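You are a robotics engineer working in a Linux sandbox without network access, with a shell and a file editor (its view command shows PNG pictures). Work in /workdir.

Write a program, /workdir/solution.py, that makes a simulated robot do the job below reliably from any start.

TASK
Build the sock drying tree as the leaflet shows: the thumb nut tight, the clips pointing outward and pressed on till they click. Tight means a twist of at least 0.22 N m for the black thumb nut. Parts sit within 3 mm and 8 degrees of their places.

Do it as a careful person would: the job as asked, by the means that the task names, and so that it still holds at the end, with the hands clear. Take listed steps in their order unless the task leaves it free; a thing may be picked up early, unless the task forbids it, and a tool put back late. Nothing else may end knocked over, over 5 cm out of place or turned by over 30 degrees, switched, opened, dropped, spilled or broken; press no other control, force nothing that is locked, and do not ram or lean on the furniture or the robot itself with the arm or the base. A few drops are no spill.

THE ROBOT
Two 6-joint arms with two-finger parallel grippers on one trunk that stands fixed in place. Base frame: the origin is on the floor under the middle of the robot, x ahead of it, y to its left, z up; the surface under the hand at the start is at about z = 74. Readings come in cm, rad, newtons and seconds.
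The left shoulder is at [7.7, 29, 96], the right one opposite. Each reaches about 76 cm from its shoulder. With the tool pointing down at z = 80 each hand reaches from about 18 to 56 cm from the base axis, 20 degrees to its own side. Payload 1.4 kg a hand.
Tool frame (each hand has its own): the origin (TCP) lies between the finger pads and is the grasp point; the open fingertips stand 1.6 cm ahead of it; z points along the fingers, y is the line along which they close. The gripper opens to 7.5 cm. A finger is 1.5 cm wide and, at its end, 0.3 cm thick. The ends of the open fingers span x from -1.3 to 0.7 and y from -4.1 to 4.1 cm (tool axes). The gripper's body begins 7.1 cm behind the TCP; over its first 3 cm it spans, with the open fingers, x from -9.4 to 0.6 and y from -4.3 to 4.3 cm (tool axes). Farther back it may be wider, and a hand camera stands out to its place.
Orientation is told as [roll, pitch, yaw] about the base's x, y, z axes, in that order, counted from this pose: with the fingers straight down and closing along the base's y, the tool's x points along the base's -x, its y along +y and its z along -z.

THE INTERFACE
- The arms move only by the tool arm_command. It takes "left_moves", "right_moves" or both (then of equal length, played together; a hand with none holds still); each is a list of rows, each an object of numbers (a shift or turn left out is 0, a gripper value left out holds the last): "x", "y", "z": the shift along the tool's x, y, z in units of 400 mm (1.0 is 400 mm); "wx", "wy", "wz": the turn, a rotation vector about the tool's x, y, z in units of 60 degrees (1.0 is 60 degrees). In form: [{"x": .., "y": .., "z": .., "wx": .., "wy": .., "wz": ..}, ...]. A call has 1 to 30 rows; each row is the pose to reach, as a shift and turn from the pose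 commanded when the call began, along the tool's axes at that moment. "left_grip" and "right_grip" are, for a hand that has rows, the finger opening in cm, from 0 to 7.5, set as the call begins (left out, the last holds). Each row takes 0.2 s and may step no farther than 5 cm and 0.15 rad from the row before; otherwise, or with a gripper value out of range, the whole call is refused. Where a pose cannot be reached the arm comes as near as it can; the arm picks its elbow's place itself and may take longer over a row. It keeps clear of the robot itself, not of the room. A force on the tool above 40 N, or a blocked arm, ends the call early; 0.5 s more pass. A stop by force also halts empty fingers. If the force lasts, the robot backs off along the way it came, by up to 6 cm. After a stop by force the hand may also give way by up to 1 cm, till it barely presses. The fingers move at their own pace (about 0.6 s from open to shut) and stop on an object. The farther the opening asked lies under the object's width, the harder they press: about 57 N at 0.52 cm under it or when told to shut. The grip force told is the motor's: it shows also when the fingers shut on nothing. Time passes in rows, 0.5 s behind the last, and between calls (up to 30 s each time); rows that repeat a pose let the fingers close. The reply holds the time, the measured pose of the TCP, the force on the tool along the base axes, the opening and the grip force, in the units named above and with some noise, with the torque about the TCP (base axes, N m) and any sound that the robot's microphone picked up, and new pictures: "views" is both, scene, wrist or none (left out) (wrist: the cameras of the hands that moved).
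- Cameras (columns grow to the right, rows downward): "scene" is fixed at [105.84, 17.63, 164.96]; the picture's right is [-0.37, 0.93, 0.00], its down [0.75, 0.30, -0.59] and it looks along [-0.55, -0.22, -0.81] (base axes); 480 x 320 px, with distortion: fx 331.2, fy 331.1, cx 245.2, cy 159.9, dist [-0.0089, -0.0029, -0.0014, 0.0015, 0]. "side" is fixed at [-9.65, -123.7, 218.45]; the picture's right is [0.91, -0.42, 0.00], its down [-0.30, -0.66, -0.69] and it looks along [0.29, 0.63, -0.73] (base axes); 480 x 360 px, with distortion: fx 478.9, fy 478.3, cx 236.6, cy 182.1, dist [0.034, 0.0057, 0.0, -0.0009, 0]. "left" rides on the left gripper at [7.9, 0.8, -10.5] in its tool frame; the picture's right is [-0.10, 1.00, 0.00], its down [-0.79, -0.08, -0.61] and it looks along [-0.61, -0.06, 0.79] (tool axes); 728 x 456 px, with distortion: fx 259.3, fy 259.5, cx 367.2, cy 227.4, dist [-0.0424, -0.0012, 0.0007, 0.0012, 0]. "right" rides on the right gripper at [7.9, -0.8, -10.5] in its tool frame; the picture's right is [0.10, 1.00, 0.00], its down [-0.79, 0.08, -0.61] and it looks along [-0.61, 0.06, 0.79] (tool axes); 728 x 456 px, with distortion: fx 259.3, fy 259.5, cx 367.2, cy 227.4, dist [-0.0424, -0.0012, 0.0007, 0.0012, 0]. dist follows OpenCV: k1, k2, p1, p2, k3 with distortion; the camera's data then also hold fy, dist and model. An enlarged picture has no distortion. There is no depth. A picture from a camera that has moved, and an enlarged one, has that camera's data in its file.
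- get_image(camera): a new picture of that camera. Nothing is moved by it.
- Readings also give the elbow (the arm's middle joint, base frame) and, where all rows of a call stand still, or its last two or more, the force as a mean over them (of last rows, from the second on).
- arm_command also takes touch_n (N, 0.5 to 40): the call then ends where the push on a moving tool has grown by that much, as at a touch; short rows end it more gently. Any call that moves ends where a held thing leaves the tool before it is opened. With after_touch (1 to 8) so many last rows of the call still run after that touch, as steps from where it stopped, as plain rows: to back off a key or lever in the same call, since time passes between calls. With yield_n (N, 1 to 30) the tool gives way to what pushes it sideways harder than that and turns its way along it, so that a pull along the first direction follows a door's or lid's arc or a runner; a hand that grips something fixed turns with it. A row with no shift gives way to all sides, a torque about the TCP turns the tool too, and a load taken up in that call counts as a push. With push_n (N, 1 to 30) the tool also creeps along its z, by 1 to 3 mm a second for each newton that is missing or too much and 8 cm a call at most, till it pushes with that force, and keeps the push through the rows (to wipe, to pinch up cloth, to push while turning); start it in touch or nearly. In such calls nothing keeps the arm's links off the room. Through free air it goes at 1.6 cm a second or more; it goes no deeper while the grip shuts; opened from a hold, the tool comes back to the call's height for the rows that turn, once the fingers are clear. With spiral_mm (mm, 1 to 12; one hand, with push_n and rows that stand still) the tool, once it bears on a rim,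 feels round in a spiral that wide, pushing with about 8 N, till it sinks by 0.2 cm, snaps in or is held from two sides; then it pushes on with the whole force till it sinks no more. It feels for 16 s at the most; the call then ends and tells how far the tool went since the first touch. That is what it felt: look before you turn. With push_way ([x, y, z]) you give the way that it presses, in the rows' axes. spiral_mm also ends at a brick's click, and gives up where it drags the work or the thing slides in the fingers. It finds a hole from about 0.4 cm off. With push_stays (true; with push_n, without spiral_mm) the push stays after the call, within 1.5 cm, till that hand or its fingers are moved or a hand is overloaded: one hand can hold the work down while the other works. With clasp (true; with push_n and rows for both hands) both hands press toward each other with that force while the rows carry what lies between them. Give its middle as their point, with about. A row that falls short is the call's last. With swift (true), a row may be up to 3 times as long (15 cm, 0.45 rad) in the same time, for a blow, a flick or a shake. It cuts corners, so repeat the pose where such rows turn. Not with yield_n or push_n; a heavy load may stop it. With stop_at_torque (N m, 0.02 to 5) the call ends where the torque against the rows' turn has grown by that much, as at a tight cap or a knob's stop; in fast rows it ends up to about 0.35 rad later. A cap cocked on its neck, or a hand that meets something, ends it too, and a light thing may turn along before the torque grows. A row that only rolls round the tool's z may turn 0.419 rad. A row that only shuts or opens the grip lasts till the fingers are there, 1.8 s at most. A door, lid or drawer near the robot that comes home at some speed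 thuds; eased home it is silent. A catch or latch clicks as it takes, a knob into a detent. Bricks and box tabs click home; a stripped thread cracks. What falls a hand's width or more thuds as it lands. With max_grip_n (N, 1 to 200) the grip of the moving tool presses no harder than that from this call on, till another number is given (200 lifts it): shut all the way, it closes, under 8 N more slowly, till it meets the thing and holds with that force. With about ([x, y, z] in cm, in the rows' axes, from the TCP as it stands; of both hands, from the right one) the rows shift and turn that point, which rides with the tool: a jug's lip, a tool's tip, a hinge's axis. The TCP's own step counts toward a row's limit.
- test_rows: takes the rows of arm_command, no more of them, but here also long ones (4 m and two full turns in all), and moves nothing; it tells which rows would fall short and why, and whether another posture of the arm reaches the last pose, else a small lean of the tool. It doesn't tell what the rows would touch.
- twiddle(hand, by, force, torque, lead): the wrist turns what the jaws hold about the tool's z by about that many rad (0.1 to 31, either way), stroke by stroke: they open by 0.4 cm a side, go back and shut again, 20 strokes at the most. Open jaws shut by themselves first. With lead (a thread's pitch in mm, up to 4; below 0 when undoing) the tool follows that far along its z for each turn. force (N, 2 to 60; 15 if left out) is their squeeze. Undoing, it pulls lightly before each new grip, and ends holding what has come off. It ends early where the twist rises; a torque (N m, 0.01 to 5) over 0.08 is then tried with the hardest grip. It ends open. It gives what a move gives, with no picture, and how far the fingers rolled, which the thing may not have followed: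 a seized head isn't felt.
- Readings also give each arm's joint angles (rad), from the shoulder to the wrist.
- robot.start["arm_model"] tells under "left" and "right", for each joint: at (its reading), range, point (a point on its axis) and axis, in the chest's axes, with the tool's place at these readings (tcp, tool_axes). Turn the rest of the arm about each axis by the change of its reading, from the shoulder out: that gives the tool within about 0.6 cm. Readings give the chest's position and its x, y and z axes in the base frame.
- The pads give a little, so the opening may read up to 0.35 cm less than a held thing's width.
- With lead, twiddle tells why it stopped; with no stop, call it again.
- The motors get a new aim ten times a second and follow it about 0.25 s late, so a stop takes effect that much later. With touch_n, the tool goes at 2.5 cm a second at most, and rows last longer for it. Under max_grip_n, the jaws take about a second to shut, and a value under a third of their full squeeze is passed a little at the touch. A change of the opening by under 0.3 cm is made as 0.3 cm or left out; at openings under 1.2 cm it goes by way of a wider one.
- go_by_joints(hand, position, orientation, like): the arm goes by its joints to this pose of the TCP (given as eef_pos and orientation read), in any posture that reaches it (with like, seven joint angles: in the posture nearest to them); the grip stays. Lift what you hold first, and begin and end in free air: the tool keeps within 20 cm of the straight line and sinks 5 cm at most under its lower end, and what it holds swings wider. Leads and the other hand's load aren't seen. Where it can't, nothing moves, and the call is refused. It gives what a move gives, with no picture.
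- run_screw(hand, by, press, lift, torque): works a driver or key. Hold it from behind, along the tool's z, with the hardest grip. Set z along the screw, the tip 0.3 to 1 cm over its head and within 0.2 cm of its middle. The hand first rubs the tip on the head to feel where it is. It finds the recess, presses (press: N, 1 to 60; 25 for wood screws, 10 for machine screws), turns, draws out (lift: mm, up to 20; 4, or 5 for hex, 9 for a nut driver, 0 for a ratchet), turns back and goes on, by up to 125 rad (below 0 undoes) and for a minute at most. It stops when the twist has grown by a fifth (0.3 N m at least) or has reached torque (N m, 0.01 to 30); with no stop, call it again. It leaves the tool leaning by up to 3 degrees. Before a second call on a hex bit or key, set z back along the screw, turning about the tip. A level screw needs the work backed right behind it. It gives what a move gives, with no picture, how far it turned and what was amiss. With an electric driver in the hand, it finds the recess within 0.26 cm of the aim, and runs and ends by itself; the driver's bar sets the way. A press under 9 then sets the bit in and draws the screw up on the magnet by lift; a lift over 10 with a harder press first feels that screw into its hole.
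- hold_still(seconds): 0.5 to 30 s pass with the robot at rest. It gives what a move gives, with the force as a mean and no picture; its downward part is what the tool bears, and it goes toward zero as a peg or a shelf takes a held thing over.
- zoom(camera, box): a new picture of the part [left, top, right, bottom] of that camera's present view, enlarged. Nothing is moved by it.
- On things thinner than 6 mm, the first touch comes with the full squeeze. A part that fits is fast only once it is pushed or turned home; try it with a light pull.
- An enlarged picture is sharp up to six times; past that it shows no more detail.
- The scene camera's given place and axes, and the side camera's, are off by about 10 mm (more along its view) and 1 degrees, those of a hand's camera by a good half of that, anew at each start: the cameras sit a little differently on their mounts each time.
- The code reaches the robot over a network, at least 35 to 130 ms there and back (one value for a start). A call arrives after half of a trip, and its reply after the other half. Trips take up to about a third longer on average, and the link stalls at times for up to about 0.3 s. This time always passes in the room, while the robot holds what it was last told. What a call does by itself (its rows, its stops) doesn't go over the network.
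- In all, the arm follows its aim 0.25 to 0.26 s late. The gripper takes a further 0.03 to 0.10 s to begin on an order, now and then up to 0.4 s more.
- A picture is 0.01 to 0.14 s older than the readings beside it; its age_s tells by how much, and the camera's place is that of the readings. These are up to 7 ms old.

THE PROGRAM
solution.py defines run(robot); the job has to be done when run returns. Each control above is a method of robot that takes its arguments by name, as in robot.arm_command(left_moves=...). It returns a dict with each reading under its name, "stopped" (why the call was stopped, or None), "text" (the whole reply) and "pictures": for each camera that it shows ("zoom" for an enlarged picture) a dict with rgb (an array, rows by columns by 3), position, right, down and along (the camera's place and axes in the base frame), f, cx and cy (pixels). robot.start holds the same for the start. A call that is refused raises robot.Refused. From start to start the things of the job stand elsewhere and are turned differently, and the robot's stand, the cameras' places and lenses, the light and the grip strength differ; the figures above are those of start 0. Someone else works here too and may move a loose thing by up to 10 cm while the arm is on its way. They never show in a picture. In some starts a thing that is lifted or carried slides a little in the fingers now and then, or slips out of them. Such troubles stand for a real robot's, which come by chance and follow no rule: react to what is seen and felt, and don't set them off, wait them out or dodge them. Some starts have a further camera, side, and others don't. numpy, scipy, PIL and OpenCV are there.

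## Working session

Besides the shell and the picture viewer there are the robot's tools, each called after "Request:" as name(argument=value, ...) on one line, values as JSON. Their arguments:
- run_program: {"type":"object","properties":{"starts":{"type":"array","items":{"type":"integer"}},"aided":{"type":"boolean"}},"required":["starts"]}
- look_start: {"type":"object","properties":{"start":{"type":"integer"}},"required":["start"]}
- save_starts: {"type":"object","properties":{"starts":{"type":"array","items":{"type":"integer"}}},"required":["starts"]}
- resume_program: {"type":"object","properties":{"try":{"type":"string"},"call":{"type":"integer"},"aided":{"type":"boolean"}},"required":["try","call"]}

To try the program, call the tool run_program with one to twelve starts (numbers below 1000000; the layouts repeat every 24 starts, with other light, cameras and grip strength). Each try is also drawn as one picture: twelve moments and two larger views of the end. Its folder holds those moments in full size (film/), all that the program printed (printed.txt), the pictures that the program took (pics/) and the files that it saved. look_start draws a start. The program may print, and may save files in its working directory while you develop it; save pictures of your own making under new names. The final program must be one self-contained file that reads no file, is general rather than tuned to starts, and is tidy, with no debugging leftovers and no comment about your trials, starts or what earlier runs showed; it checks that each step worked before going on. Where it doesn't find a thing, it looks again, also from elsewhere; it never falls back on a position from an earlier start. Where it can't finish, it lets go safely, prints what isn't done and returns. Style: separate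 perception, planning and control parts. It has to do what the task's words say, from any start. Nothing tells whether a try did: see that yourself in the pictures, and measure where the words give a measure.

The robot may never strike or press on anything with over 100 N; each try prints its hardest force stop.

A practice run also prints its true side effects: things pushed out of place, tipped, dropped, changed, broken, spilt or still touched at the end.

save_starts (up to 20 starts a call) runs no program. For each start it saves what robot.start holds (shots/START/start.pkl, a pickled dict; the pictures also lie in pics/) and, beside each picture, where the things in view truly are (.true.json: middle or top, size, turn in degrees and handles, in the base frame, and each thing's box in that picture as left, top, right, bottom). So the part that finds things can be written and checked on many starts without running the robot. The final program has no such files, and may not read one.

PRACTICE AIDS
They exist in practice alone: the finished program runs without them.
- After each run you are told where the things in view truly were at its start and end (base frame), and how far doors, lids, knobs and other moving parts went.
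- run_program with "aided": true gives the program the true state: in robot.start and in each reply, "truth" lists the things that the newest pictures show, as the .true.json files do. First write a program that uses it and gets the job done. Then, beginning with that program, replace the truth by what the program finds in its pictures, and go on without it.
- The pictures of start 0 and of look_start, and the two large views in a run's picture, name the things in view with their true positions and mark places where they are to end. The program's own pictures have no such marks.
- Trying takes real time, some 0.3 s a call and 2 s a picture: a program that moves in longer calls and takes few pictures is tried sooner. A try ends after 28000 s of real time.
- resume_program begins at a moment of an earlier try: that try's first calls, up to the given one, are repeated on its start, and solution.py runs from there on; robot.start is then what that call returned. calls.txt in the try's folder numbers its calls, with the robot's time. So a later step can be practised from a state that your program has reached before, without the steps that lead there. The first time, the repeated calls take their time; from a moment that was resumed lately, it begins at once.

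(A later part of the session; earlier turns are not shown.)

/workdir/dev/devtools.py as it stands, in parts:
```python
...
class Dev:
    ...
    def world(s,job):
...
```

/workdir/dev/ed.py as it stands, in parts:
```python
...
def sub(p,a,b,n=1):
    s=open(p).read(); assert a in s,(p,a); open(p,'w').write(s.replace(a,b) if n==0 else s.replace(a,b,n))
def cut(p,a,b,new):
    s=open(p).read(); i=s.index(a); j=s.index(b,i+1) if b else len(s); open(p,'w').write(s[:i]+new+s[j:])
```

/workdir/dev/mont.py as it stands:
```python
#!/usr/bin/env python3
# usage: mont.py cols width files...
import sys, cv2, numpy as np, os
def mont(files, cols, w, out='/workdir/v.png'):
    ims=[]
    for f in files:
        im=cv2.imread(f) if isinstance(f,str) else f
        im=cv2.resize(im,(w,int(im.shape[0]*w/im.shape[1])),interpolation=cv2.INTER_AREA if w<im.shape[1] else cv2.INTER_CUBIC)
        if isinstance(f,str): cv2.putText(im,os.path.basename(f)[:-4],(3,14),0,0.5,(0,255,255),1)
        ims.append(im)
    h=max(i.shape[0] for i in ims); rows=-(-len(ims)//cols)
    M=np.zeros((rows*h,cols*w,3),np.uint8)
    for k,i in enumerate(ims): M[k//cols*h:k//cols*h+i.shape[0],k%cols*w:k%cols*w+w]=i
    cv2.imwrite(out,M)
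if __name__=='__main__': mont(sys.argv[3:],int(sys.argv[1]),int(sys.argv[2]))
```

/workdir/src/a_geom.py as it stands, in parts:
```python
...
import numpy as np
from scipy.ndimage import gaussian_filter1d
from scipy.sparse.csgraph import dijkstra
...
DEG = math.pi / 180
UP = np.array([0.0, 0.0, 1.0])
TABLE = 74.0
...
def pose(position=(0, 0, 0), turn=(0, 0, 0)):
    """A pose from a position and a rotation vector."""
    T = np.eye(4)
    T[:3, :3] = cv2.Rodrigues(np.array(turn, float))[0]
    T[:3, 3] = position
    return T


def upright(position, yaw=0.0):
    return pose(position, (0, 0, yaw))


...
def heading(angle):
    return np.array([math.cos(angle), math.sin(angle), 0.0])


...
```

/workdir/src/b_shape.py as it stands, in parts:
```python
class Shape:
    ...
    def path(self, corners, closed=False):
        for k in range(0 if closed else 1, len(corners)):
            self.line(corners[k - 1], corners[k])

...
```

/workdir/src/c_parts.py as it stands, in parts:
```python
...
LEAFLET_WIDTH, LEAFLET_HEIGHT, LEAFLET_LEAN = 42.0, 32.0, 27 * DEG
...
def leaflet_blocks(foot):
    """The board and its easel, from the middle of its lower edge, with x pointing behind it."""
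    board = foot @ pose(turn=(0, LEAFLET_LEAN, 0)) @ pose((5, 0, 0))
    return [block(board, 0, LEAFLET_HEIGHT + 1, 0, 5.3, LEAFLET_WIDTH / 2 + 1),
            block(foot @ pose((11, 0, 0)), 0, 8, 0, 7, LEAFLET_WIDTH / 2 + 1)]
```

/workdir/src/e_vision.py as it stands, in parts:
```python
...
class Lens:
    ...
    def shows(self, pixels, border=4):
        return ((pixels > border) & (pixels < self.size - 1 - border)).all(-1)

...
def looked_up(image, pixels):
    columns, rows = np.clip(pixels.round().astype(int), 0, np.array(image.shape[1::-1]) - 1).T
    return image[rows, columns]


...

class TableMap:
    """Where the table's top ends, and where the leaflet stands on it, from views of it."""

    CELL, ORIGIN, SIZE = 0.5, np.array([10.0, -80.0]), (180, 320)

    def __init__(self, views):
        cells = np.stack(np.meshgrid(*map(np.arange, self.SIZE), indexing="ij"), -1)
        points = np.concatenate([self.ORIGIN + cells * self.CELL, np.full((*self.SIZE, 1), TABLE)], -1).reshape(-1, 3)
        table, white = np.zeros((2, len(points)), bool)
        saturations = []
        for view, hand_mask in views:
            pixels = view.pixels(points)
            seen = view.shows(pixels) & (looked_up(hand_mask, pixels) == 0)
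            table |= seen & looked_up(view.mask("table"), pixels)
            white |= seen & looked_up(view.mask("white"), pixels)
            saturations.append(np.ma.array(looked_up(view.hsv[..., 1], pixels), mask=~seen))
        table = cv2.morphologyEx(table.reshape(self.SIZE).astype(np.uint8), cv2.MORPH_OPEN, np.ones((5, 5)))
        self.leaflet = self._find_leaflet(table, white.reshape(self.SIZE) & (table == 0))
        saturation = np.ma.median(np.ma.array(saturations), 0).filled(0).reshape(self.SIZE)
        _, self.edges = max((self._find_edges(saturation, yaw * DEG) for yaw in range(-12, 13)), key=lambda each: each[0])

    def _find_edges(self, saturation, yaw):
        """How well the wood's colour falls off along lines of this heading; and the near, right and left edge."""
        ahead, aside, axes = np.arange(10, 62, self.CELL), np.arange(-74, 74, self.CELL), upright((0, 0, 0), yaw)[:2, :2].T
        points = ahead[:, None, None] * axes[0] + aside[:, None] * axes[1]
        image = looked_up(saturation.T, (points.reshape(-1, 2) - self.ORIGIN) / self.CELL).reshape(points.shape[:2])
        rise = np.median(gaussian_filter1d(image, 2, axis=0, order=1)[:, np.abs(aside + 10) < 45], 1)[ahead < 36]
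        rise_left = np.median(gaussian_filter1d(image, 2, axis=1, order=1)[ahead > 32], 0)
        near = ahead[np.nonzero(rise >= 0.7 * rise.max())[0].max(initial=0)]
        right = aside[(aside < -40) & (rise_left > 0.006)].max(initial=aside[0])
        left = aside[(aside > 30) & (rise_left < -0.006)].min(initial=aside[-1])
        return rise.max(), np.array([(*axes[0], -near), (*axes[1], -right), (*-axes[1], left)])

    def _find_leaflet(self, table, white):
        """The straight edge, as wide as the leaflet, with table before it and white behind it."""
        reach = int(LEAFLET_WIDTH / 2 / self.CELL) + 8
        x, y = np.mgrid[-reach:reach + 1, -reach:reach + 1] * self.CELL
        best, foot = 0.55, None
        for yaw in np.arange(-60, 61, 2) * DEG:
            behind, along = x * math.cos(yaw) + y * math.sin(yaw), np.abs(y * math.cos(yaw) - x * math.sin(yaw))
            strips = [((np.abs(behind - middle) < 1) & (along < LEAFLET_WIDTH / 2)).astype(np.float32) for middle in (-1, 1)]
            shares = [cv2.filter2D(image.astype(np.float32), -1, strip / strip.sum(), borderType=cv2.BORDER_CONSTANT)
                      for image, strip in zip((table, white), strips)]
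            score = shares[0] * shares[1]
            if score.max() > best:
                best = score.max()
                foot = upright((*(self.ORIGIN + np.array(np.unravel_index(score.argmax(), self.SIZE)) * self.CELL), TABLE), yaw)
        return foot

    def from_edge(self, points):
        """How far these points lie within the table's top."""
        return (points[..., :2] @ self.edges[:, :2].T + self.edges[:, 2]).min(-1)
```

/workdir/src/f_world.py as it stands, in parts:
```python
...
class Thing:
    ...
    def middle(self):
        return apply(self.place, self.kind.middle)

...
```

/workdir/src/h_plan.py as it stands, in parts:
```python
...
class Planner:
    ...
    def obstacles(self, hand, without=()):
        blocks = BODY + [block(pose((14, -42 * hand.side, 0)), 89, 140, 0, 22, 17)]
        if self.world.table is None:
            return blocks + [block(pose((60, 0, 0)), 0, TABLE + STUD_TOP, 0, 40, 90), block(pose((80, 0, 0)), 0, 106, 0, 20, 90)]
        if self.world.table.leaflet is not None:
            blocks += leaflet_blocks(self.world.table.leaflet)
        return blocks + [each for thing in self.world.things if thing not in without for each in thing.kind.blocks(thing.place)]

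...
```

```bash
cd /workdir && cat dev/devtools.py dev/cfg.py; cat dev/t_map.py; cat /tmp/m.py; cat dev/ed.py; cat build.py; ls runs | tail -30
```

```text
import numpy as np, cv2, pickle, time, os, sys
np.set_printoptions(precision=2,suppress=True,linewidth=200)
class DevStop(Exception): pass
class Dev:
    Stop=DevStop
    def __init__(s): s.n=0; s.k=0; s.f=None; s.G=None; s.truth=None; s.t0=time.time(); s.clock=0; s.moves=[]
    def begin(s,robot):
        os.makedirs('dbg',exist_ok=True); s.f=open('dbg/log.txt','w',buffering=1); s.robot=robot; s.state=None
        cfg=dict(); exec(open('/workdir/dev/cfg.py').read(),cfg); s.cfg=cfg
        if robot.start.get('clock',1)>0.5 or 'left_eef_pos' not in robot.start:
            s.state=pickle.load(open(cfg['RESUME'],'rb')); s.n=s.state['n']; s.k=s.state['k']
            class P:
                start=s.state['start']
                def __getattr__(_,a): return getattr(robot,a)
            s.robot=P()
        return s.robot
    def checkpoint(s,job):
        w=job.world; T=w.things
        st=dict(n=s.n,k=s.k,start=s.robot.start,errors=w.errors,mounts=w.mounts,cov=w.covariance,table=w.table and w.table.__dict__,
            things=[dict(t.__dict__,kind=t.kind.name,seat=t.seat and (T.index(t.seat.anchor),t.seat.offset,t.seat.gates)) for t in T],
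            hands=[dict({k:v for k,v in h.__dict__.items() if k not in('robot','world','held')},held=h.held and dict(h.held.__dict__,kind=h.held.kind.name)) for h in job.hands],gains=job.eyes.gains,site=job.planner.site,
            job={k:v for k,v in job.__dict__.items() if isinstance(v,(bool,int,float,np.ndarray))},active=job.active and job.active.name)
        pickle.dump(st,open(f'dbg/ck{s.n:04d}.pkl','wb')); s.log('checkpoint',s.n,'sim %.0f real %.0f'%(s.clock,time.time()-s.t0))
        stop=s.cfg.get('STOP')
        if stop and sum(t.mounted for t in T)>=stop: s.world(job); job.MOST_TROUBLES=-1; raise DevStop
    def restore(s,job,st=None):
        st=st or s.state; G=s.G
        if not st: return
        w=job.world; K={k.name:k for k in G['KINDS']}
        w.errors,w.mounts,w.covariance=st['errors'],st['mounts'],st['cov']
        if st['table']: w.table=G['TableMap'].__new__(G['TableMap']); w.table.__dict__.update(st['table']); w.table.__dict__.setdefault('edges',np.array([[1,0,-26.],[0,1,68],[0,-1,48]]))
        for d in st['things']:
            t=G['Thing'](None,None,None); t.__dict__.update(d); t.kind=K[d['kind']]; w.things.append(t)
        for t in w.things:
            if t.seat: t.seat=G['Seat'](w.things[t.seat[0]],*t.seat[1:])
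        for h,d in zip(job.hands,st['hands']):
            h.__dict__.update(d)
            if h.held: h.held=G['Held'](**dict(h.held,kind=K[h.held['kind']]))
            if h.name==st['active']: job.active=h
        job.eyes.gains=st['gains']; job.planner.site=st['site']; job.__dict__.update(st['job'])
    def trouble(s,job,t):
        import traceback
        s.log('TROUBLE',t,[f.name for f in traceback.extract_tb(t.__traceback__)]); s.troubles=getattr(s,'troubles',0)+1
        if s.troubles>s.cfg.get('TROUBLES',99): s.world(job); raise DevStop
    def guard(s):
        import contextlib; return contextlib.suppress(DevStop)
    def call(s): s.n+=1
    def note(s,*a):
        if s.f: print(f'{s.n:4d}',*[round(float(x),3) if isinstance(x,(float,np.floating)) else x for x in a],file=s.f)
    def log(s,*a): s.note('##',*a)
    def reply(s,hand,r):
        s.clock=r.get('clock',0)
        extra=[l for l in r['text'].split('\n') if not l.startswith(('left_','right_','chest','clock')) and 'joints allow' not in l and l.strip()]
        if extra or r['stopped']: s.log('reply',r['stopped'],extra)
    def follow(s,h,goal,shake):
        s.note('move' if shake is None else 'ease',h.name[0],h.tool[:3,3],'miss',np.round((h.q-goal)*1000,1),'F',h.force,'T',h.torque,'w',h.width)
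    def raw(s,view): return cv2.imencode('.jpg',np.ascontiguousarray(view.raw),[1,96,cv2.IMWRITE_JPEG_SAMPLING_FACTOR,cv2.IMWRITE_JPEG_SAMPLING_FACTOR_444])[1]
    def fit(s,name,view,shape,guess,spread,blockers,starts,fit):
        if not view or not fit: s.note('fit',name,'no view'); return
        G=s.G; d=G['between'](guess,fit.place); s.k+=1
        s.note('fit',s.k,name,'OK' if fit.good else 'BAD','seen %.1f out %.2f det %.2f col %.2f'%(fit.seen,fit.outline,fit.detail,fit.colour),'at',fit.place[:3,3],'yaw %.1f tilt %.1f'%(G['yaw_of'](fit.place)*57.3,G['tilt_of'](fit.place)*57.3),'d',d[:3]*10,d[3:]*57.3)
        if not s.f: return
        pickle.dump(dict(n=s.n,name=name,lens=(view.place,view.focal,view.centre,view.bend),gain=view.gain,raw=s.raw(view),shape=s.key(shape),guess=guess,spread=spread,blockers=[(s.key(a),b) for a,b in blockers],starts=starts,place=fit.place),open(f'dbg/f{s.k:03d}.pkl','wb'))
    def key(s,shape):
        for k in s.G['KINDS']:
            if k.shape is shape: return k.name
        return float(2*np.abs(shape.corners[0][:,1]).min())
    def draw(s,view,shape,place,blockers,text):
        im=np.ascontiguousarray((np.clip(view.rgb,0,1)*255).astype(np.uint8)[:,:,::-1]); e=s.G['visible_edges'](view,shape,place,blockers)
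        for u,o in zip(e.pixels,e.outline): cv2.circle(im,tuple(np.round(u*8).astype(int).tolist()),7,(255,0,255) if o else (255,255,0),-1,cv2.LINE_AA,3)
        cv2.putText(im,text,(4,445),0,.7,(0,255,255),2); return im
    def glance(s,view,covered,found):
        s.k+=1; s.note('glance',s.k,[k.name for k,_,_ in found])
        if not s.f: return
        im=np.ascontiguousarray((np.clip(view.rgb,0,1)*255).astype(np.uint8)[:,:,::-1]); cv2.drawContours(im,cv2.findContours(covered,0,1)[0],-1,(0,255,255),1)
        for k,u,y in found: cv2.putText(im,k.name[:4],tuple(u.astype(int).tolist()),0,.45,(255,0,255),1)
        cv2.putText(im,str(s.k),(4,445),0,.7,(0,255,255),2); cv2.imwrite(f'dbg/f{s.k:03d}.jpg',im)
        pickle.dump(dict(n=s.n,name='glance',lens=(view.place,view.focal,view.centre,view.bend),gain=view.gain,raw=s.raw(view),covered=np.packbits(covered)),open(f'dbg/f{s.k:03d}.pkl','wb'))
    def hexagon(s,view,stand,yaws,scores,blockers):
        s.k+=1; s.note('hex',s.k,'best %.0f'%(yaws[scores.argmax()]*57.3),np.round(scores[::3],1))
        if view and s.f:
            im=np.ascontiguousarray((np.clip(view.rgb,0,1)*255).astype(np.uint8)[:,:,::-1]); cv2.imwrite(f'dbg/f{s.k:03d}.jpg',im)
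            pickle.dump(dict(n=s.n,name='hex',lens=(view.place,view.focal,view.centre,view.bend),gain=view.gain,raw=s.raw(view),place=stand.place,blockers=[(s.key(a),b) for a,b in blockers]),open(f'dbg/f{s.k:03d}.pkl','wb'))
    def world(s,job):
        G=s.G; w=job.world
        for t in sorted(w.things,key=lambda t:t.kind.name):
            c={'arm':4.3,'clip':2.2}.get(t.kind.name,0); s.log('thing',t.kind.name,G['apply'](t.place,(c,0,0)),'yaw %.1f tilt %.1f'%(G['yaw_of'](t.place)*57.3,G['tilt_of'](t.place)*57.3),t.sightings,'mounted'*t.mounted)
        for h in job.hands: s.log('cal',h.name,w.errors[h.name][:12]*57.3,'mount',G['between'](h.given_mount,w.mounts[h.name])*[1,1,1,57,57,57],'bias',h.bias*1000)
        if w.table:
            L=w.table.leaflet; s.log('leaflet',None if L is None else (L[:3,3],round(G['yaw_of'](L)*57.3)))
            inl=w.table.from_edge(np.stack(np.meshgrid(*map(np.arange,w.table.SIZE),indexing='ij'),-1)*.5+w.table.ORIGIN); s.log('edges',w.table.edges.ravel()); im=cv2.cvtColor(np.clip((inl*20+80)*(inl>0),0,255).astype(np.uint8),8); P=lambda p:tuple(((p[:2]-w.table.ORIGIN)/w.table.CELL)[::-1].astype(int).tolist())
            for t in w.things:
                for p in G['apply'](t.place,t.kind.probes): cv2.circle(im,P(p),1,(0,0,255),-1)
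            if L is not None: cv2.line(im,P(G['apply'](L,(0,21,0))),P(G['apply'](L,(0,-21,0))),(0,255,0),1)
            cv2.imwrite('dbg/map.png',im)
        s.log('time real %.0f cpu %.0f sim %.0f'%(time.time()-s.t0,time.process_time(),s.clock)); pickle.dump(s.moves,open('dbg/moves.pkl','wb'))
DEV=Dev()
RESUME='/workdir/dev/resume.pkl'
STOP=None
TROUBLES=8
import sys,re; sys.path.insert(0,'/workdir/dev')
from refit import *
from mont import mont
def survey(run):
    ks=[]
    for l in open(run+'/dbg/log.txt'):
        if '## thing' in l: break
        m=re.match(r'\s*(\d+) glance (\d+)',l)
        if m: ks.append(int(m[2]))
    out=[]
    for k in ks:
        d=load(run,k); v=d['view']; out.append((v,np.unpackbits(d['covered'])[:456*728].reshape(456,728)))
    return out
if __name__=='__main__':
  ims=[]
  for run in sorted(glob.glob('/workdir/runs/024*')):
    views=survey(run); M=TableMap
    cells = np.stack(np.meshgrid(*map(np.arange, M.SIZE), indexing="ij"), -1)
    points = np.concatenate([M.ORIGIN + cells * M.CELL, np.full((*M.SIZE, 1), TABLE)], -1).reshape(-1, 3)
    S=[];
    for v,m in views:
        p=v.pixels(points); seen=v.shows(p)&(looked_up(m,p)==0)
        S.append(np.where(seen[:,None],np.c_[looked_up(v.rgb,p),looked_up(v.hsv,p)],np.nan))
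    med=np.nan_to_num(np.nanmedian(S,0)).reshape(*M.SIZE,6)
    a=(np.clip(med[...,2::-1],0,1)*255).astype(np.uint8); b=cv2.applyColorMap(np.clip(med[...,4]*400,0,255).astype(np.uint8),cv2.COLORMAP_JET)
    im=np.ascontiguousarray(np.vstack([a,b])); cv2.putText(im,run[-7:],(2,170),0,.5,(255,255,255),1); ims.append(im)
  mont(ims,6,320)
import sys; sys.path.insert(0,'/workdir/dev')
from t_map import *
ims=[]
for run in sorted(glob.glob('/workdir/runs/024*')):
    views=survey(run); t=TableMap(views); M=TableMap
    cells = np.stack(np.meshgrid(*map(np.arange, M.SIZE), indexing="ij"), -1)
    points = np.concatenate([M.ORIGIN + cells * M.CELL, np.full((*M.SIZE, 1), TABLE)], -1).reshape(-1, 3)
    S=[]
    for v,m in views:
        p=v.pixels(points); seen=v.shows(p)&(looked_up(m,p)==0); S.append(np.where(seen[:,None],looked_up(v.rgb,p),np.nan))
    im=np.ascontiguousarray((np.clip(np.nan_to_num(np.nanmedian(S,0)).reshape(*M.SIZE,3)[...,::-1],0,1)*255).astype(np.uint8))
    im[np.abs(t.from_edge(points).reshape(M.SIZE))<.3]=(0,255,0); cv2.putText(im,run[-7:],(2,170),0,.5,(255,255,255),1); ims.append(im)
    if t.leaflet is not None:
        P=lambda p:tuple(((p[:2]-t.ORIGIN)/t.CELL)[::-1].astype(int).tolist()); cv2.line(im,P(apply(t.leaflet,(0,21,0))),P(apply(t.leaflet,(0,-21,0))),(0,0,255),1)
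    print(run[-7:],t.edges[:,2],[sum(any(k is K_ for k,_ in candidates(v,m,[STAND,DRIP,HUB])) for v,m in views) for K_ in KINDS[:3]],[sum(len([1 for k,_ in candidates(v,m,[]) if k is K_]) for v,m in views) for K_ in (NUT,)])
mont(ims,4,400)
import os; os.chdir('/workdir')
def sub(p,a,b,n=1):
    s=open(p).read(); assert a in s,(p,a); open(p,'w').write(s.replace(a,b) if n==0 else s.replace(a,b,n))
def cut(p,a,b,new):
    s=open(p).read(); i=s.index(a); j=s.index(b,i+1) if b else len(s); open(p,'w').write(s[:i]+new+s[j:])
#!/usr/bin/env python3
import sys,glob,re
final='final' in sys.argv
text=''.join(open(f).read() for f in sorted(glob.glob('/workdir/src/*.py')))
if final:
    text=''.join(l for l in text.splitlines(True) if not l.rstrip().endswith('# dev'))
else:
    text=text.replace('import itertools\n','import itertools\nimport sys; sys.path.insert(0,"/workdir/dev")\nfrom devtools import DEV; DEV.G=globals()\n',1)
open('/workdir/solution.py','w').write(text)
if not final: open('/workdir/dev/sol.py','w').write(text)
compile(text,'solution.py','exec')
010_start0
011_start0
012_start0
012_start6
013_start0
013_start6
014_start0
015_start0
016_start0
017_start0
017_start6
018_start0
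019_start0
020_start0
021_start0
022_start0
023_start0
024_start1
024_start10
024_start11
024_start12
024_start2
024_start20
024_start22
024_start3
024_start4
024_start5
024_start7
024_start9
025_start0
```

```bash
cd /workdir && cat dev/fake.py dev/ev.py dev/refit.py dev/show.py; python3 dev/ev.py 024 2>&1 | cut -c1-900
```

```text
#!/usr/bin/env python3
# ideal robot, for the planner only. usage: fake.py layout|checkpoint.pkl ...
import sys,json,pickle,glob,time,io; sys.path.insert(0,'/workdir/dev')
from sol import *
import sol
NAMES={'drying tree stand':STAND,'drip collar':DRIP,'yellow hub':HUB,'green arm':ARM,'blue clamp collar':CLAMP,'orange sock clip':CLIP}
def layout(job,s,rng):
    T={}
    for f in glob.glob(f'/workdir/shots/{s}/pics/*.true.json'):
        for t in json.load(open(f))['things']: T[tuple(t['centre'])]=t
    w=job.world
    for c,t in T.items():
        k=NAMES[t['name']]; w.add(k,upright((*c[:2],TABLE),t['yaw']*DEG)@pose((-{ARM:4.3,CLIP:2.2}.get(k,0),0,0)),(0,0,0),(0,0,0))
    tm=TableMap.__new__(TableMap); tm.leaflet=None; top=np.zeros(tm.SIZE,np.uint8); top[10:-1,14:276]=1
    w.table=tm
    pts=np.vstack([apply(t.place,t.kind.probes) for t in w.things]); st=w.loose(STAND)[0].middle
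    tm.edges=np.array([[1,0,-min(28,pts[:,0].min()-1.5)],[0,1,max(66,2-pts[:,1].min())],[0,-1,max(46,pts[:,1].max()+2)]])
    y=st[1]+rng.uniform(-8,8); yaw=rng.uniform(-25,25)*DEG
    for x in np.arange(60,85):
        tm.leaflet=upright((x,y,TABLE),yaw)
        if distances(pts,leaflet_blocks(tm.leaflet)).min()>3: break
    while True:
        p=np.array([rng.uniform(25,62),rng.uniform(-50,5),TABLE])
        if distances(p[None]+.5*UP,job.planner.obstacles(job.hands[0])).min()>5: break
    w.add(NUT,upright(p),(0,0,0),(0,0,0))
def fake(arg,verbose):
    rng=np.random.default_rng(abs(hash(arg))%1000 if not arg.isdigit() else int(arg))
    class R:
        start=pickle.load(open(f'/workdir/shots/{int(arg)%24 if arg.isdigit() else 0}/start.pkl','rb')); Refused=KeyError
    job=Job(R); DEV.cfg={}; DEV.checkpoint=lambda j:None; DEV.world=lambda j:None; DEV.troubles=0; ev=[]
    DEV.note=lambda *a: (ev.append(a), print(*a) if verbose and a[1] not in('offset','gripped','confirm','turn','slide','press','nut') else 0) if a[0]=='##' else None
    if arg.isdigit(): layout(job,int(arg)%24,rng)
    else: DEV.restore(job,pickle.load(open(arg,'rb')))
    def follow(s,postures,opening=None,**k):
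        P=np.array(postures)
        if ((P<JOINT_LOW-.02)|(P>JOINT_HIGH+.02)).any(): DEV.log('LIMIT',P[-1])
        s.q=postures[-1]; s.heard='snap'; s.torque=np.array([0,0,.6])
        if opening is not None: s.opening=s.width=opening
    def grip(s,o): s.opening=o; s.width=o or s.next_width
    Hand.follow=follow; Hand.grip=grip; Hand.reset_aim=lambda s:None
    for h in job.hands: h.q=h.readings_for(job.station(h,*job.PARKED))
    g=job.close_on
    def grasp(pick): pick.hand.next_width=pick.grasp.width; g(pick)
    job.close_on=grasp
    t0=job.tighten
    def tighten():
        for h in job.hands: h.next_width=3.3
        t0()
    job.tighten=tighten
    for n in 'sight sight_held sight_fingers glance'.split(): setattr(job.eyes,n,lambda *a,**k:True)
    job.eyes.hex_scores=lambda *a,y=rng.integers(60): (np.arange(60)==y)*1.
    exec(open('/workdir/dev/fake_extra.py').read(),globals(),locals())
    job.MOST_TROUBLES=4; t=time.process_time(); out=io.StringIO()
    import contextlib
    try:
        with contextlib.redirect_stdout(sys.stdout if verbose else out): job.build()
    except Trouble as e: ev.append(('##','TROUBLE','fatal '+str(e)))
    print(arg,'mounted',sum(t.mounted for t in job.world.things),'picks',sum(e[1]=='grasp' for e in ev),'staged',[e[2][:4] for e in ev if e[1]=='put down'],'maxcost %.1f'%max([e[6] for e in ev if e[1]=='grasp']+[0]),'cpu %.0f'%(time.process_time()-t),sorted({str(e[1:]) for e in ev if e[1] in('TROUBLE','LIMIT')})[:3],flush=True)
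if __name__=='__main__':
    for a in sys.argv[1:]:
        if a!='-v': fake(a,'-v' in sys.argv)
#!/usr/bin/env python3
# compact event line per run: usage ev.py RUNPREFIX
import sys,glob,re
for d in sorted(glob.glob('/workdir/runs/'+sys.argv[1]+'*'),key=lambda s:(s.split('_')[0],int(s.split('start')[1]))):
    out=[]
    for l in open(d+'/dbg/log.txt'):
        w=l.split()
        if len(w)<3 or w[1]!='##': continue
        k=w[2]
        if k=='mount': out.append(f'\n   {w[0]} M:{w[3]}')  if False else out.append(f'| {w[0]}:{w[3]}')
        elif k=='stuck': out.append(f's{float(w[3]):.0f}')
        elif k=='put': out.append(f'[{w[4]}]')
        elif k=='TROUBLE': out.append(f'<{w[0]} '+' '.join(w[3:]).split('[')[0].replace('the ','')[:34]+'>')
        elif k=='press' and 'snap' in l: out.append('snap'+w[3])
        elif k=='reply' and 'snap' not in l: out.append(f'!{w[0]}'+' '.join(w[3:])[:50])
    print(d.split('/')[-1],re.sub(r'(s\d+)( \1)+',lambda m:f'{m.group(1)}x{len(m.group(0).split())}',' '.join(out)))
import sys,pickle,json,glob; sys.path.insert(0,'/workdir/dev')
from sol import *
K={k.name:k for k in KINDS}
def sh(k): return K[k].shape if k in K else hand_shape(round(k,2))
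def load(run,k):
    d=pickle.load(open(f'{run}/dbg/f{k:03d}.pkl','rb'))
    place,focal,centre,bend=d['lens']
    d['view']=View(dict(rgb=cv2.imdecode(d['raw'],1),f=focal[0],fy=focal[1],cx=centre[0],cy=centre[1],dist=bend),place,d['gain'])
    if 'blockers' in d: d['blockers']=[(sh(a),b) for a,b in d['blockers']]
    if 'shape' in d: d['shape']=sh(d['shape'])
    return d
if __name__=='__main__':
    from mont import mont
    run=sorted(glob.glob('/workdir/runs/'+sys.argv[1]+'*'),key=len)[0]; ims=[]
    for k in map(int,sys.argv[4:]):
        d=load(run,k)
        ims.append(DEV.draw(d['view'],d['shape'],d['place'],d['blockers'],f"{k} {d['name']}") if 'shape' in d else cv2.imread(f'{run}/dbg/f{k:03d}.jpg'))
    mont(ims,int(sys.argv[2]),int(sys.argv[3]))
# usage: show.py cols width run:k run:k ...   (run = suffix such as 024_start2)
import sys; sys.path.insert(0,'/workdir/dev')
from refit import *
from mont import mont
ims=[]; run=None
for a in sys.argv[3:]:
    if ':' in a: run,a=a.split(':')
    k=int(a); d=load('/workdir/runs/'+run,k)
    ims.append(DEV.draw(d['view'],d['shape'],d['place'],d['blockers'],f"{run[4:]} {k} {d['name']}") if 'shape' in d else cv2.imread(f'/workdir/runs/{run}/dbg/f{k:03d}.jpg'))
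mont(ims,int(sys.argv[1]),int(sys.argv[2]))
024_start1 [arm] [clip] | 156:drip | 210:hub s4x8 <283 hub doesn't go on > [hub] | 302:hub s4x8 <373 hub doesn't go on > [hub] | 391:hub s4x8 <461 hub doesn't go on > [hub] | 480:hub s4x8 <549 hub doesn't go on > [hub] | 567:hub s6 s4x8 <643 hub doesn't go on > [hub] | 662:hub s4x8 <731 hub doesn't go on > [hub] | 750:hub s4x8 <821 hub doesn't go on > [hub] | 840:hub s4x8 <912 hub doesn't go on > [hub] | 930:hub s6 s4x8 <1011 hub doesn't go on >
024_start2 <99 arm is not where it was seen > [arm] [clip] [arm] | 189:drip | 246:hub s4x3 | 313:arm | 343:arm <355 arm doesn't show in left hand > [arm] | 375:arm | 403:arm | 431:arm | 464:arm | 492:arm <520 clamp collar doesn't show in right> [clamp] <538 clamp collar doesn't show in right> [clamp] <555 clamp collar doesn't show in right> [clamp] <575 clamp collar doesn't show in right> [clamp] <592 clamp collar doesn't show in right> [clamp] <610 clamp collar doesn't show in right> [clamp] <627 clamp collar doesn't show in right>
024_start3 [clip] <106 clip is not where it was seen > [arm] <134 clip doesn't show in left hand > [clip] | 169:drip | 224:hub s4x8 <302 hub doesn't go on > [hub] | 321:hub <323 stand is not where it was seen > [hub] | 341:hub s4 <375 right hand found no free way > <376 right hand found no free way > <377 right hand found no free way > <378 right hand found no free way > <379 right hand found no free way >
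024_start4 <117 no stand is to be seen > <149 no stand is to be seen > <180 no stand is to be seen > <212 no stand is to be seen > <246 no stand is to be seen > <278 no stand is to be seen > <312 no stand is to be seen > <344 no stand is to be seen > <375 no stand is to be seen >
024_start5 [hub] [arm] | 155:drip | 209:hub s6 s4x8 <293 hub doesn't go on > [hub] | 311:hub s4x8 <384 hub doesn't go on > [hub] | 401:hub s6 s4x6 | 497:arm | 526:arm | 555:arm [arm] | 605:arm [arm] | 658:arm <670 arm doesn't show in right hand > [arm] | 689:arm <703 arm doesn't show in right hand > [arm] | 720:arm <732 arm doesn't show in right hand > [arm] | 749:arm <763 arm doesn't show in right hand > [arm] | 783:arm <797 arm doesn't show in right hand > [arm] | 815:arm <827 arm doesn't show in right hand > [arm] | 845:arm <856 arm doesn't show in right hand >
024_start7 [arm] [clip] [clip] !150None ['heard: thud'] [clip] | 194:drip | 246:hub s6x2 s4x8 <348 hub doesn't go on > [hub] | 371:hub s6 s4x8 <456 hub doesn't go on > [hub] | 476:hub s4x8 <561 hub doesn't go on > [hub] | 583:hub s4x8 <656 hub doesn't go on > [hub] | 678:hub s4x8 <754 hub doesn't go on > [hub] | 774:hub s4x8 <851 hub doesn't go on > [hub] | 871:hub s4x8 <950 hub doesn't go on > [hub] | 970:hub s4x8 <1048 hub doesn't go on > [hub] | 1068:hub s4x8 <1144 hub doesn't go on >
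024_start9 [arm] [arm] [arm] [arm] | 185:drip | 237:hub s4 | 286:arm | 320:arm | 347:arm | 378:arm | 405:arm | 434:arm | 461:clamp | 497:thumb <738 clip is not where it was seen > | 750:clip snap12 | 788:clip snap18 <820 clip is not where it was seen > <823 clip is not where it was seen > | 835:clip snap16 | 872:clip snap12 [clip] !931None ["right hand out of reach, approached as far  !932None ["right hand out of reach, approached as far  !933None ["right hand out of reach, approached as far  !935None ["right hand out of reach, approached as far  <937 fingers did not close well on clip> <949 fingers did not close well on clip> | 961:clip !966None ["right hand out of reach, approached as far  !967None ["right hand out of reach, approached as far  !968None ["right hand out of reach, approached as far  !969None ["right hand out of reach, approached as far  !970None ["right hand out of reach
024_start10 [clamp] [arm] [arm] [arm] [arm] | 210:drip | 263:hub s4 | 309:arm | 336:arm | 364:arm | 391:arm | 417:arm | 448:arm | 477:clamp <498 clamp collar doesn't show in right> [clamp] | 515:clamp | 549:thumb | 793:clip snap16 <826 clip is not where it was seen > | 837:clip snap20 | 876:clip snap18 | 914:clip snap14 | 952:clip s1 <988 clip doesn't go all way down > [clip] | 1007:clip <1045 clip did not click > [clip] | 1064:clip snap16 [clip] | 1118:clip <1152 clip did not click > [clip] | 1170:clip <1201 clip did not click > [clip] | 1218:clip <1250 clip did not click > [clip] | 1270:clip <1300 clip did not click > [clip] | 1318:clip <1348 clip did not click >
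024_start11 <99 clip is not where it was seen > [arm] [arm] [clip] [clip] | 200:drip | 257:hub s4 | 306:arm | 333:arm | 361:arm | 389:arm | 420:arm [arm] | 468:arm | 500:clamp | 539:thumb | 793:clip snap16 | 827:clip snap14 | 862:clip snap18 | 898:clip snap18 | 933:clip snap14 [clip] | 987:clip snap16
024_start12 [arm] [arm] [clip] [arm] [clip] [arm] | 234:drip | 286:hub <322 hub doesn't go all way down > [hub] | 341:hub s4x8 <421 hub doesn't go on > [hub] | 440:hub s4x8 <515 hub doesn't go on > [hub] | 533:hub s4x8 <608 hub doesn't go on > [hub] | 627:hub s4x8 <704 hub doesn't go on > [hub] | 722:hub s4x8 <798 hub doesn't go on > [hub] | 816:hub s4x8 <890 hub doesn't go on > [hub] | 909:hub s4x8 <982 hub doesn't go on > [hub] | 1000:hub s4x8 <1069 hub doesn't go on >
024_start20 [clip] [arm] <176 fingers did not close well on drip> <186 fingers did not close well on drip> | 195:drip <239 drip collar doesn't go all way dow> [drip] | 259:drip <299 drip collar doesn't go all way dow> [drip] | 320:drip <362 drip collar doesn't go all way dow> [drip] | 381:drip <422 drip collar doesn't go all way dow> [drip] | 441:drip <527 fingers did not close well on hub > <532 hub is not where it was seen > <569 no hub is to be seen >
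024_start22 <129 no stand is to be seen > <166 no stand is to be seen > <200 no stand is to be seen > <236 no stand is to be seen > <273 no stand is to be seen > <310 no stand is to be seen > <346 no stand is to be seen > <381 no stand is to be seen > <416 no stand is to be seen >
```

```bash
cd /workdir && ./build.py && python3 /tmp/m.py
```

```text
_start1 [-22.5  74.   50. ] [7, 7, 8] [11]
start10 [-18.  74.  46.] [5, 6, 8] [6]
start11 [-24.   65.5  61.5] [7, 7, 6] [8]
start12 [-24.  74.  45.] [7, 5, 6] [15]
_start2 [-18.5  74.   47.5] [7, 5, 8] [9]
start20 [-27.5  74.   52.5] [10, 10, 8] [9]
start22 [-24.   65.5  61.5] [8, 7, 7] [11]
_start3 [-14.5  65.5  61. ] [6, 6, 4] [9]
_start4 [-18.  66.  61.] [6, 6, 6] [8]
_start5 [-28.5  74.   45.5] [9, 5, 6] [9]
_start7 [-28.  66.  59.] [7, 9, 7] [12]
_start9 [-19.5  74.   46.5] [4, 7, 5] [6]/workdir/dev/sol.py:802: RuntimeWarning: Mean of empty slice.
  if barred[patch].any() and kind not in wanted or (table | barred)[around].mean() < 0.5 or table[around].mean() < 0.25:
numpy/_core/_methods.py:144: RuntimeWarning: invalid value encountered in scalar divide
  ret = ret.dtype.type(ret / rcount)
```

View /workdir/v.png

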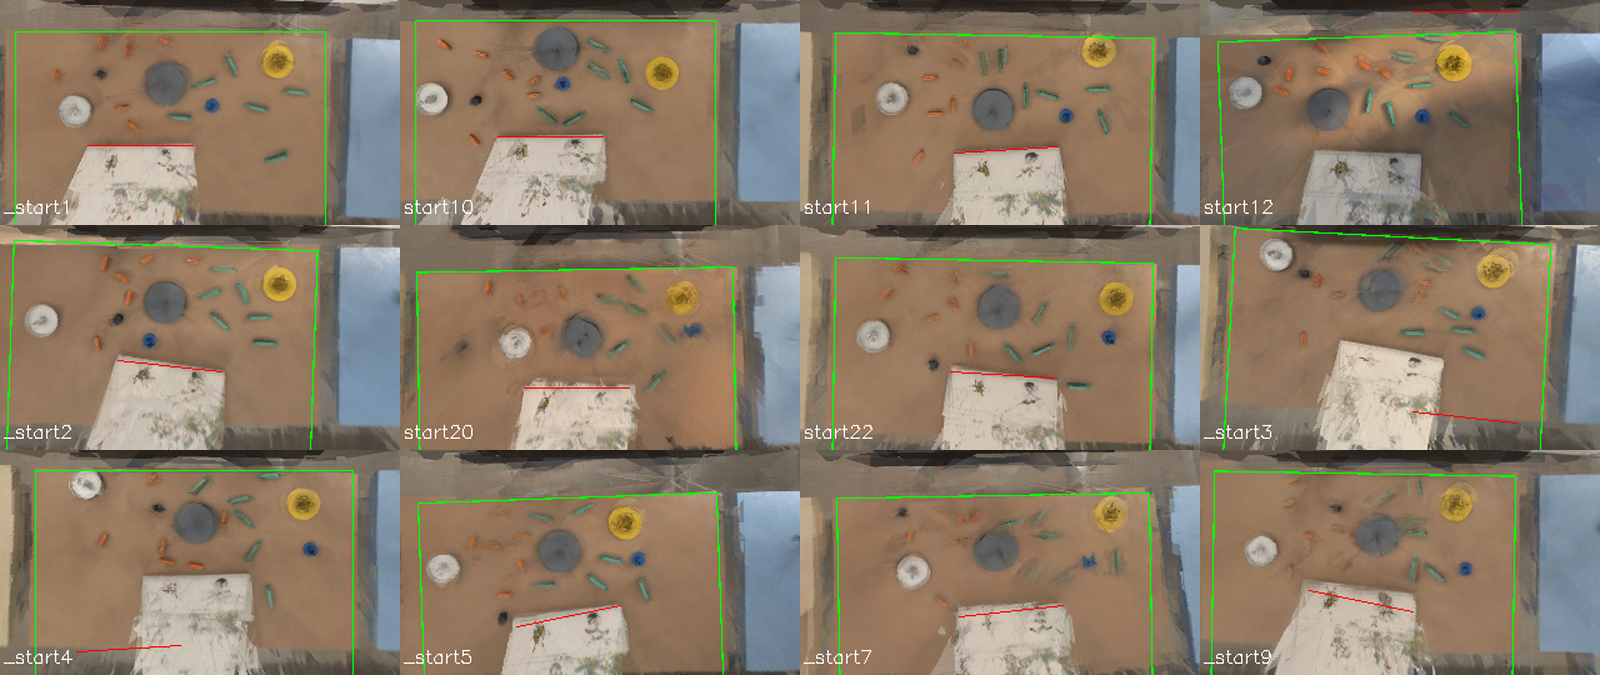

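```bash
cd /workdir && cat > /tmp/e.py <<'EOF'
import sys; sys.path.insert(0,'/workdir/dev')
from ed import *
cut('src/e_vision.py','class TableMap:','    def from_edge','''class TableMap:
    """Where the table's top ends, and where the leaflet stands on it, from views of it."""

    CELL, ORIGIN, SIZE = 0.5, np.array([10.0, -80.0]), (180, 320)

    def __init__(self, views):
        cells = np.stack(np.meshgrid(*map(np.arange, self.SIZE), indexing="ij"), -1)
        points = np.concatenate([self.ORIGIN + cells * self.CELL, np.full((*self.SIZE, 1), TABLE)], -1).reshape(-1, 3)
        layers = []
        for view, hand_mask in views:
            pixels = view.pixels(points)
            unseen = ~view.shows(pixels) | (looked_up(hand_mask, pixels) > 0)
            layers.append(np.ma.array(looked_up(view.hsv[..., 1:], pixels), mask=np.c_[unseen, unseen]))
        saturation, brightness = np.ma.median(np.ma.array(layers), 0).filled(0).T.reshape(2, *self.SIZE)
        _, self.edges = max((self._find_edges(saturation, yaw * DEG) for yaw in range(-12, 13)), key=lambda each: each[0])
        _, self.leaflet = max((self._find_leaflet(brightness - saturation, yaw * DEG) for yaw in range(-40, 41)), key=lambda each: each[0])

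    def _turned(self, image, yaw, ahead, aside):
        """The map on a grid with this heading."""
        points = ahead[:, None, None] * heading(yaw)[:2] + aside[:, None] * heading(yaw + math.pi / 2)[:2]
        return looked_up(image.T, (points.reshape(-1, 2) - self.ORIGIN) / self.CELL).reshape(points.shape[:2])

    def _find_edges(self, saturation, yaw):
        """How well the wood's colour falls off along lines of this heading; and the near, right and left edge."""
        ahead, aside, axes = np.arange(10, 62, self.CELL), np.arange(-74, 74, self.CELL), upright((0, 0, 0), yaw)[:2, :2].T
        image = self._turned(saturation, yaw, ahead, aside)
        rise = np.median(gaussian_filter1d(image, 2, axis=0, order=1)[:, np.abs(aside + 10) < 45], 1)[ahead < 36]
        rise_left = np.median(gaussian_filter1d(image, 2, axis=1, order=1)[ahead > 32], 0)
        near = ahead[np.nonzero(rise >= 0.7 * rise.max())[0].max(initial=0)]
        right = aside[(aside < -40) & (rise_left > 0.006)].max(initial=aside[0])
        left = aside[(aside > 30) & (rise_left < -0.006)].min(initial=aside[-1])
        return rise.max(), np.array([(*axes[0], -near), (*axes[1], -right), (*-axes[1], left)])

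    def _find_leaflet(self, whiteness, yaw):
        """The best step from wood to paper with this heading and the leaflet's width: its strength and its middle."""
        ahead, aside = np.arange(35, 90, self.CELL), np.arange(-80, 80, self.CELL)
        rise = gaussian_filter1d(self._turned(whiteness, yaw, ahead, aside), 2, axis=0, order=1)
        rise = uniform_filter1d(rise, round(LEAFLET_WIDTH / self.CELL), axis=1)
        row, column = np.unravel_index(rise.argmax(), rise.shape)
        return rise.max(), upright(TABLE * UP, yaw) @ pose((ahead[row], aside[column], 0))

''')
sub('src/a_geom.py','import gaussian_filter1d','import gaussian_filter1d, uniform_filter1d')
sub('src/h_plan.py','''        if self.world.table.leaflet is not None:
            blocks += leaflet_blocks(self.world.table.leaflet)
''','''        blocks += leaflet_blocks(self.world.table.leaflet)
''')
sub('src/e_vision.py','''            if barred[patch].any() and kind not in wanted or (table | barred)[around].mean() < 0.5 or table[around].mean() < 0.25:
                continue
''','''            on_table = (table | barred)[around].sum() > 0.5 * around.sum() and table[around].sum() > 0.25 * around.sum()
            if not on_table or barred[patch].any() and kind not in wanted:
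                continue
''')
EOF
python3 /tmp/e.py && ./build.py && python3 /tmp/m.py
```

```text
_start1 [-22.5  74.   50. ] [7, 7, 8] [11]
start10 [-18.  74.  46.] [5, 6, 8] [6]
start11 [-24.   65.5  61.5] [7, 7, 6] [8]
start12 [-24.  74.  45.] [7, 5, 6] [15]
_start2 [-18.5  74.   47.5] [7, 5, 8] [9]
start20 [-27.5  74.   52.5] [10, 10, 8] [9]
start22 [-24.   65.5  61.5] [8, 7, 7] [11]
_start3 [-14.5  65.5  61. ] [6, 6, 4] [9]
_start4 [-18.  66.  61.] [6, 6, 6] [8]
_start5 [-28.5  74.   45.5] [9, 5, 6] [9]
_start7 [-28.  66.  59.] [7, 9, 7] [12]
_start9 [-19.5  74.   46.5] [4, 7, 5] [6]
```

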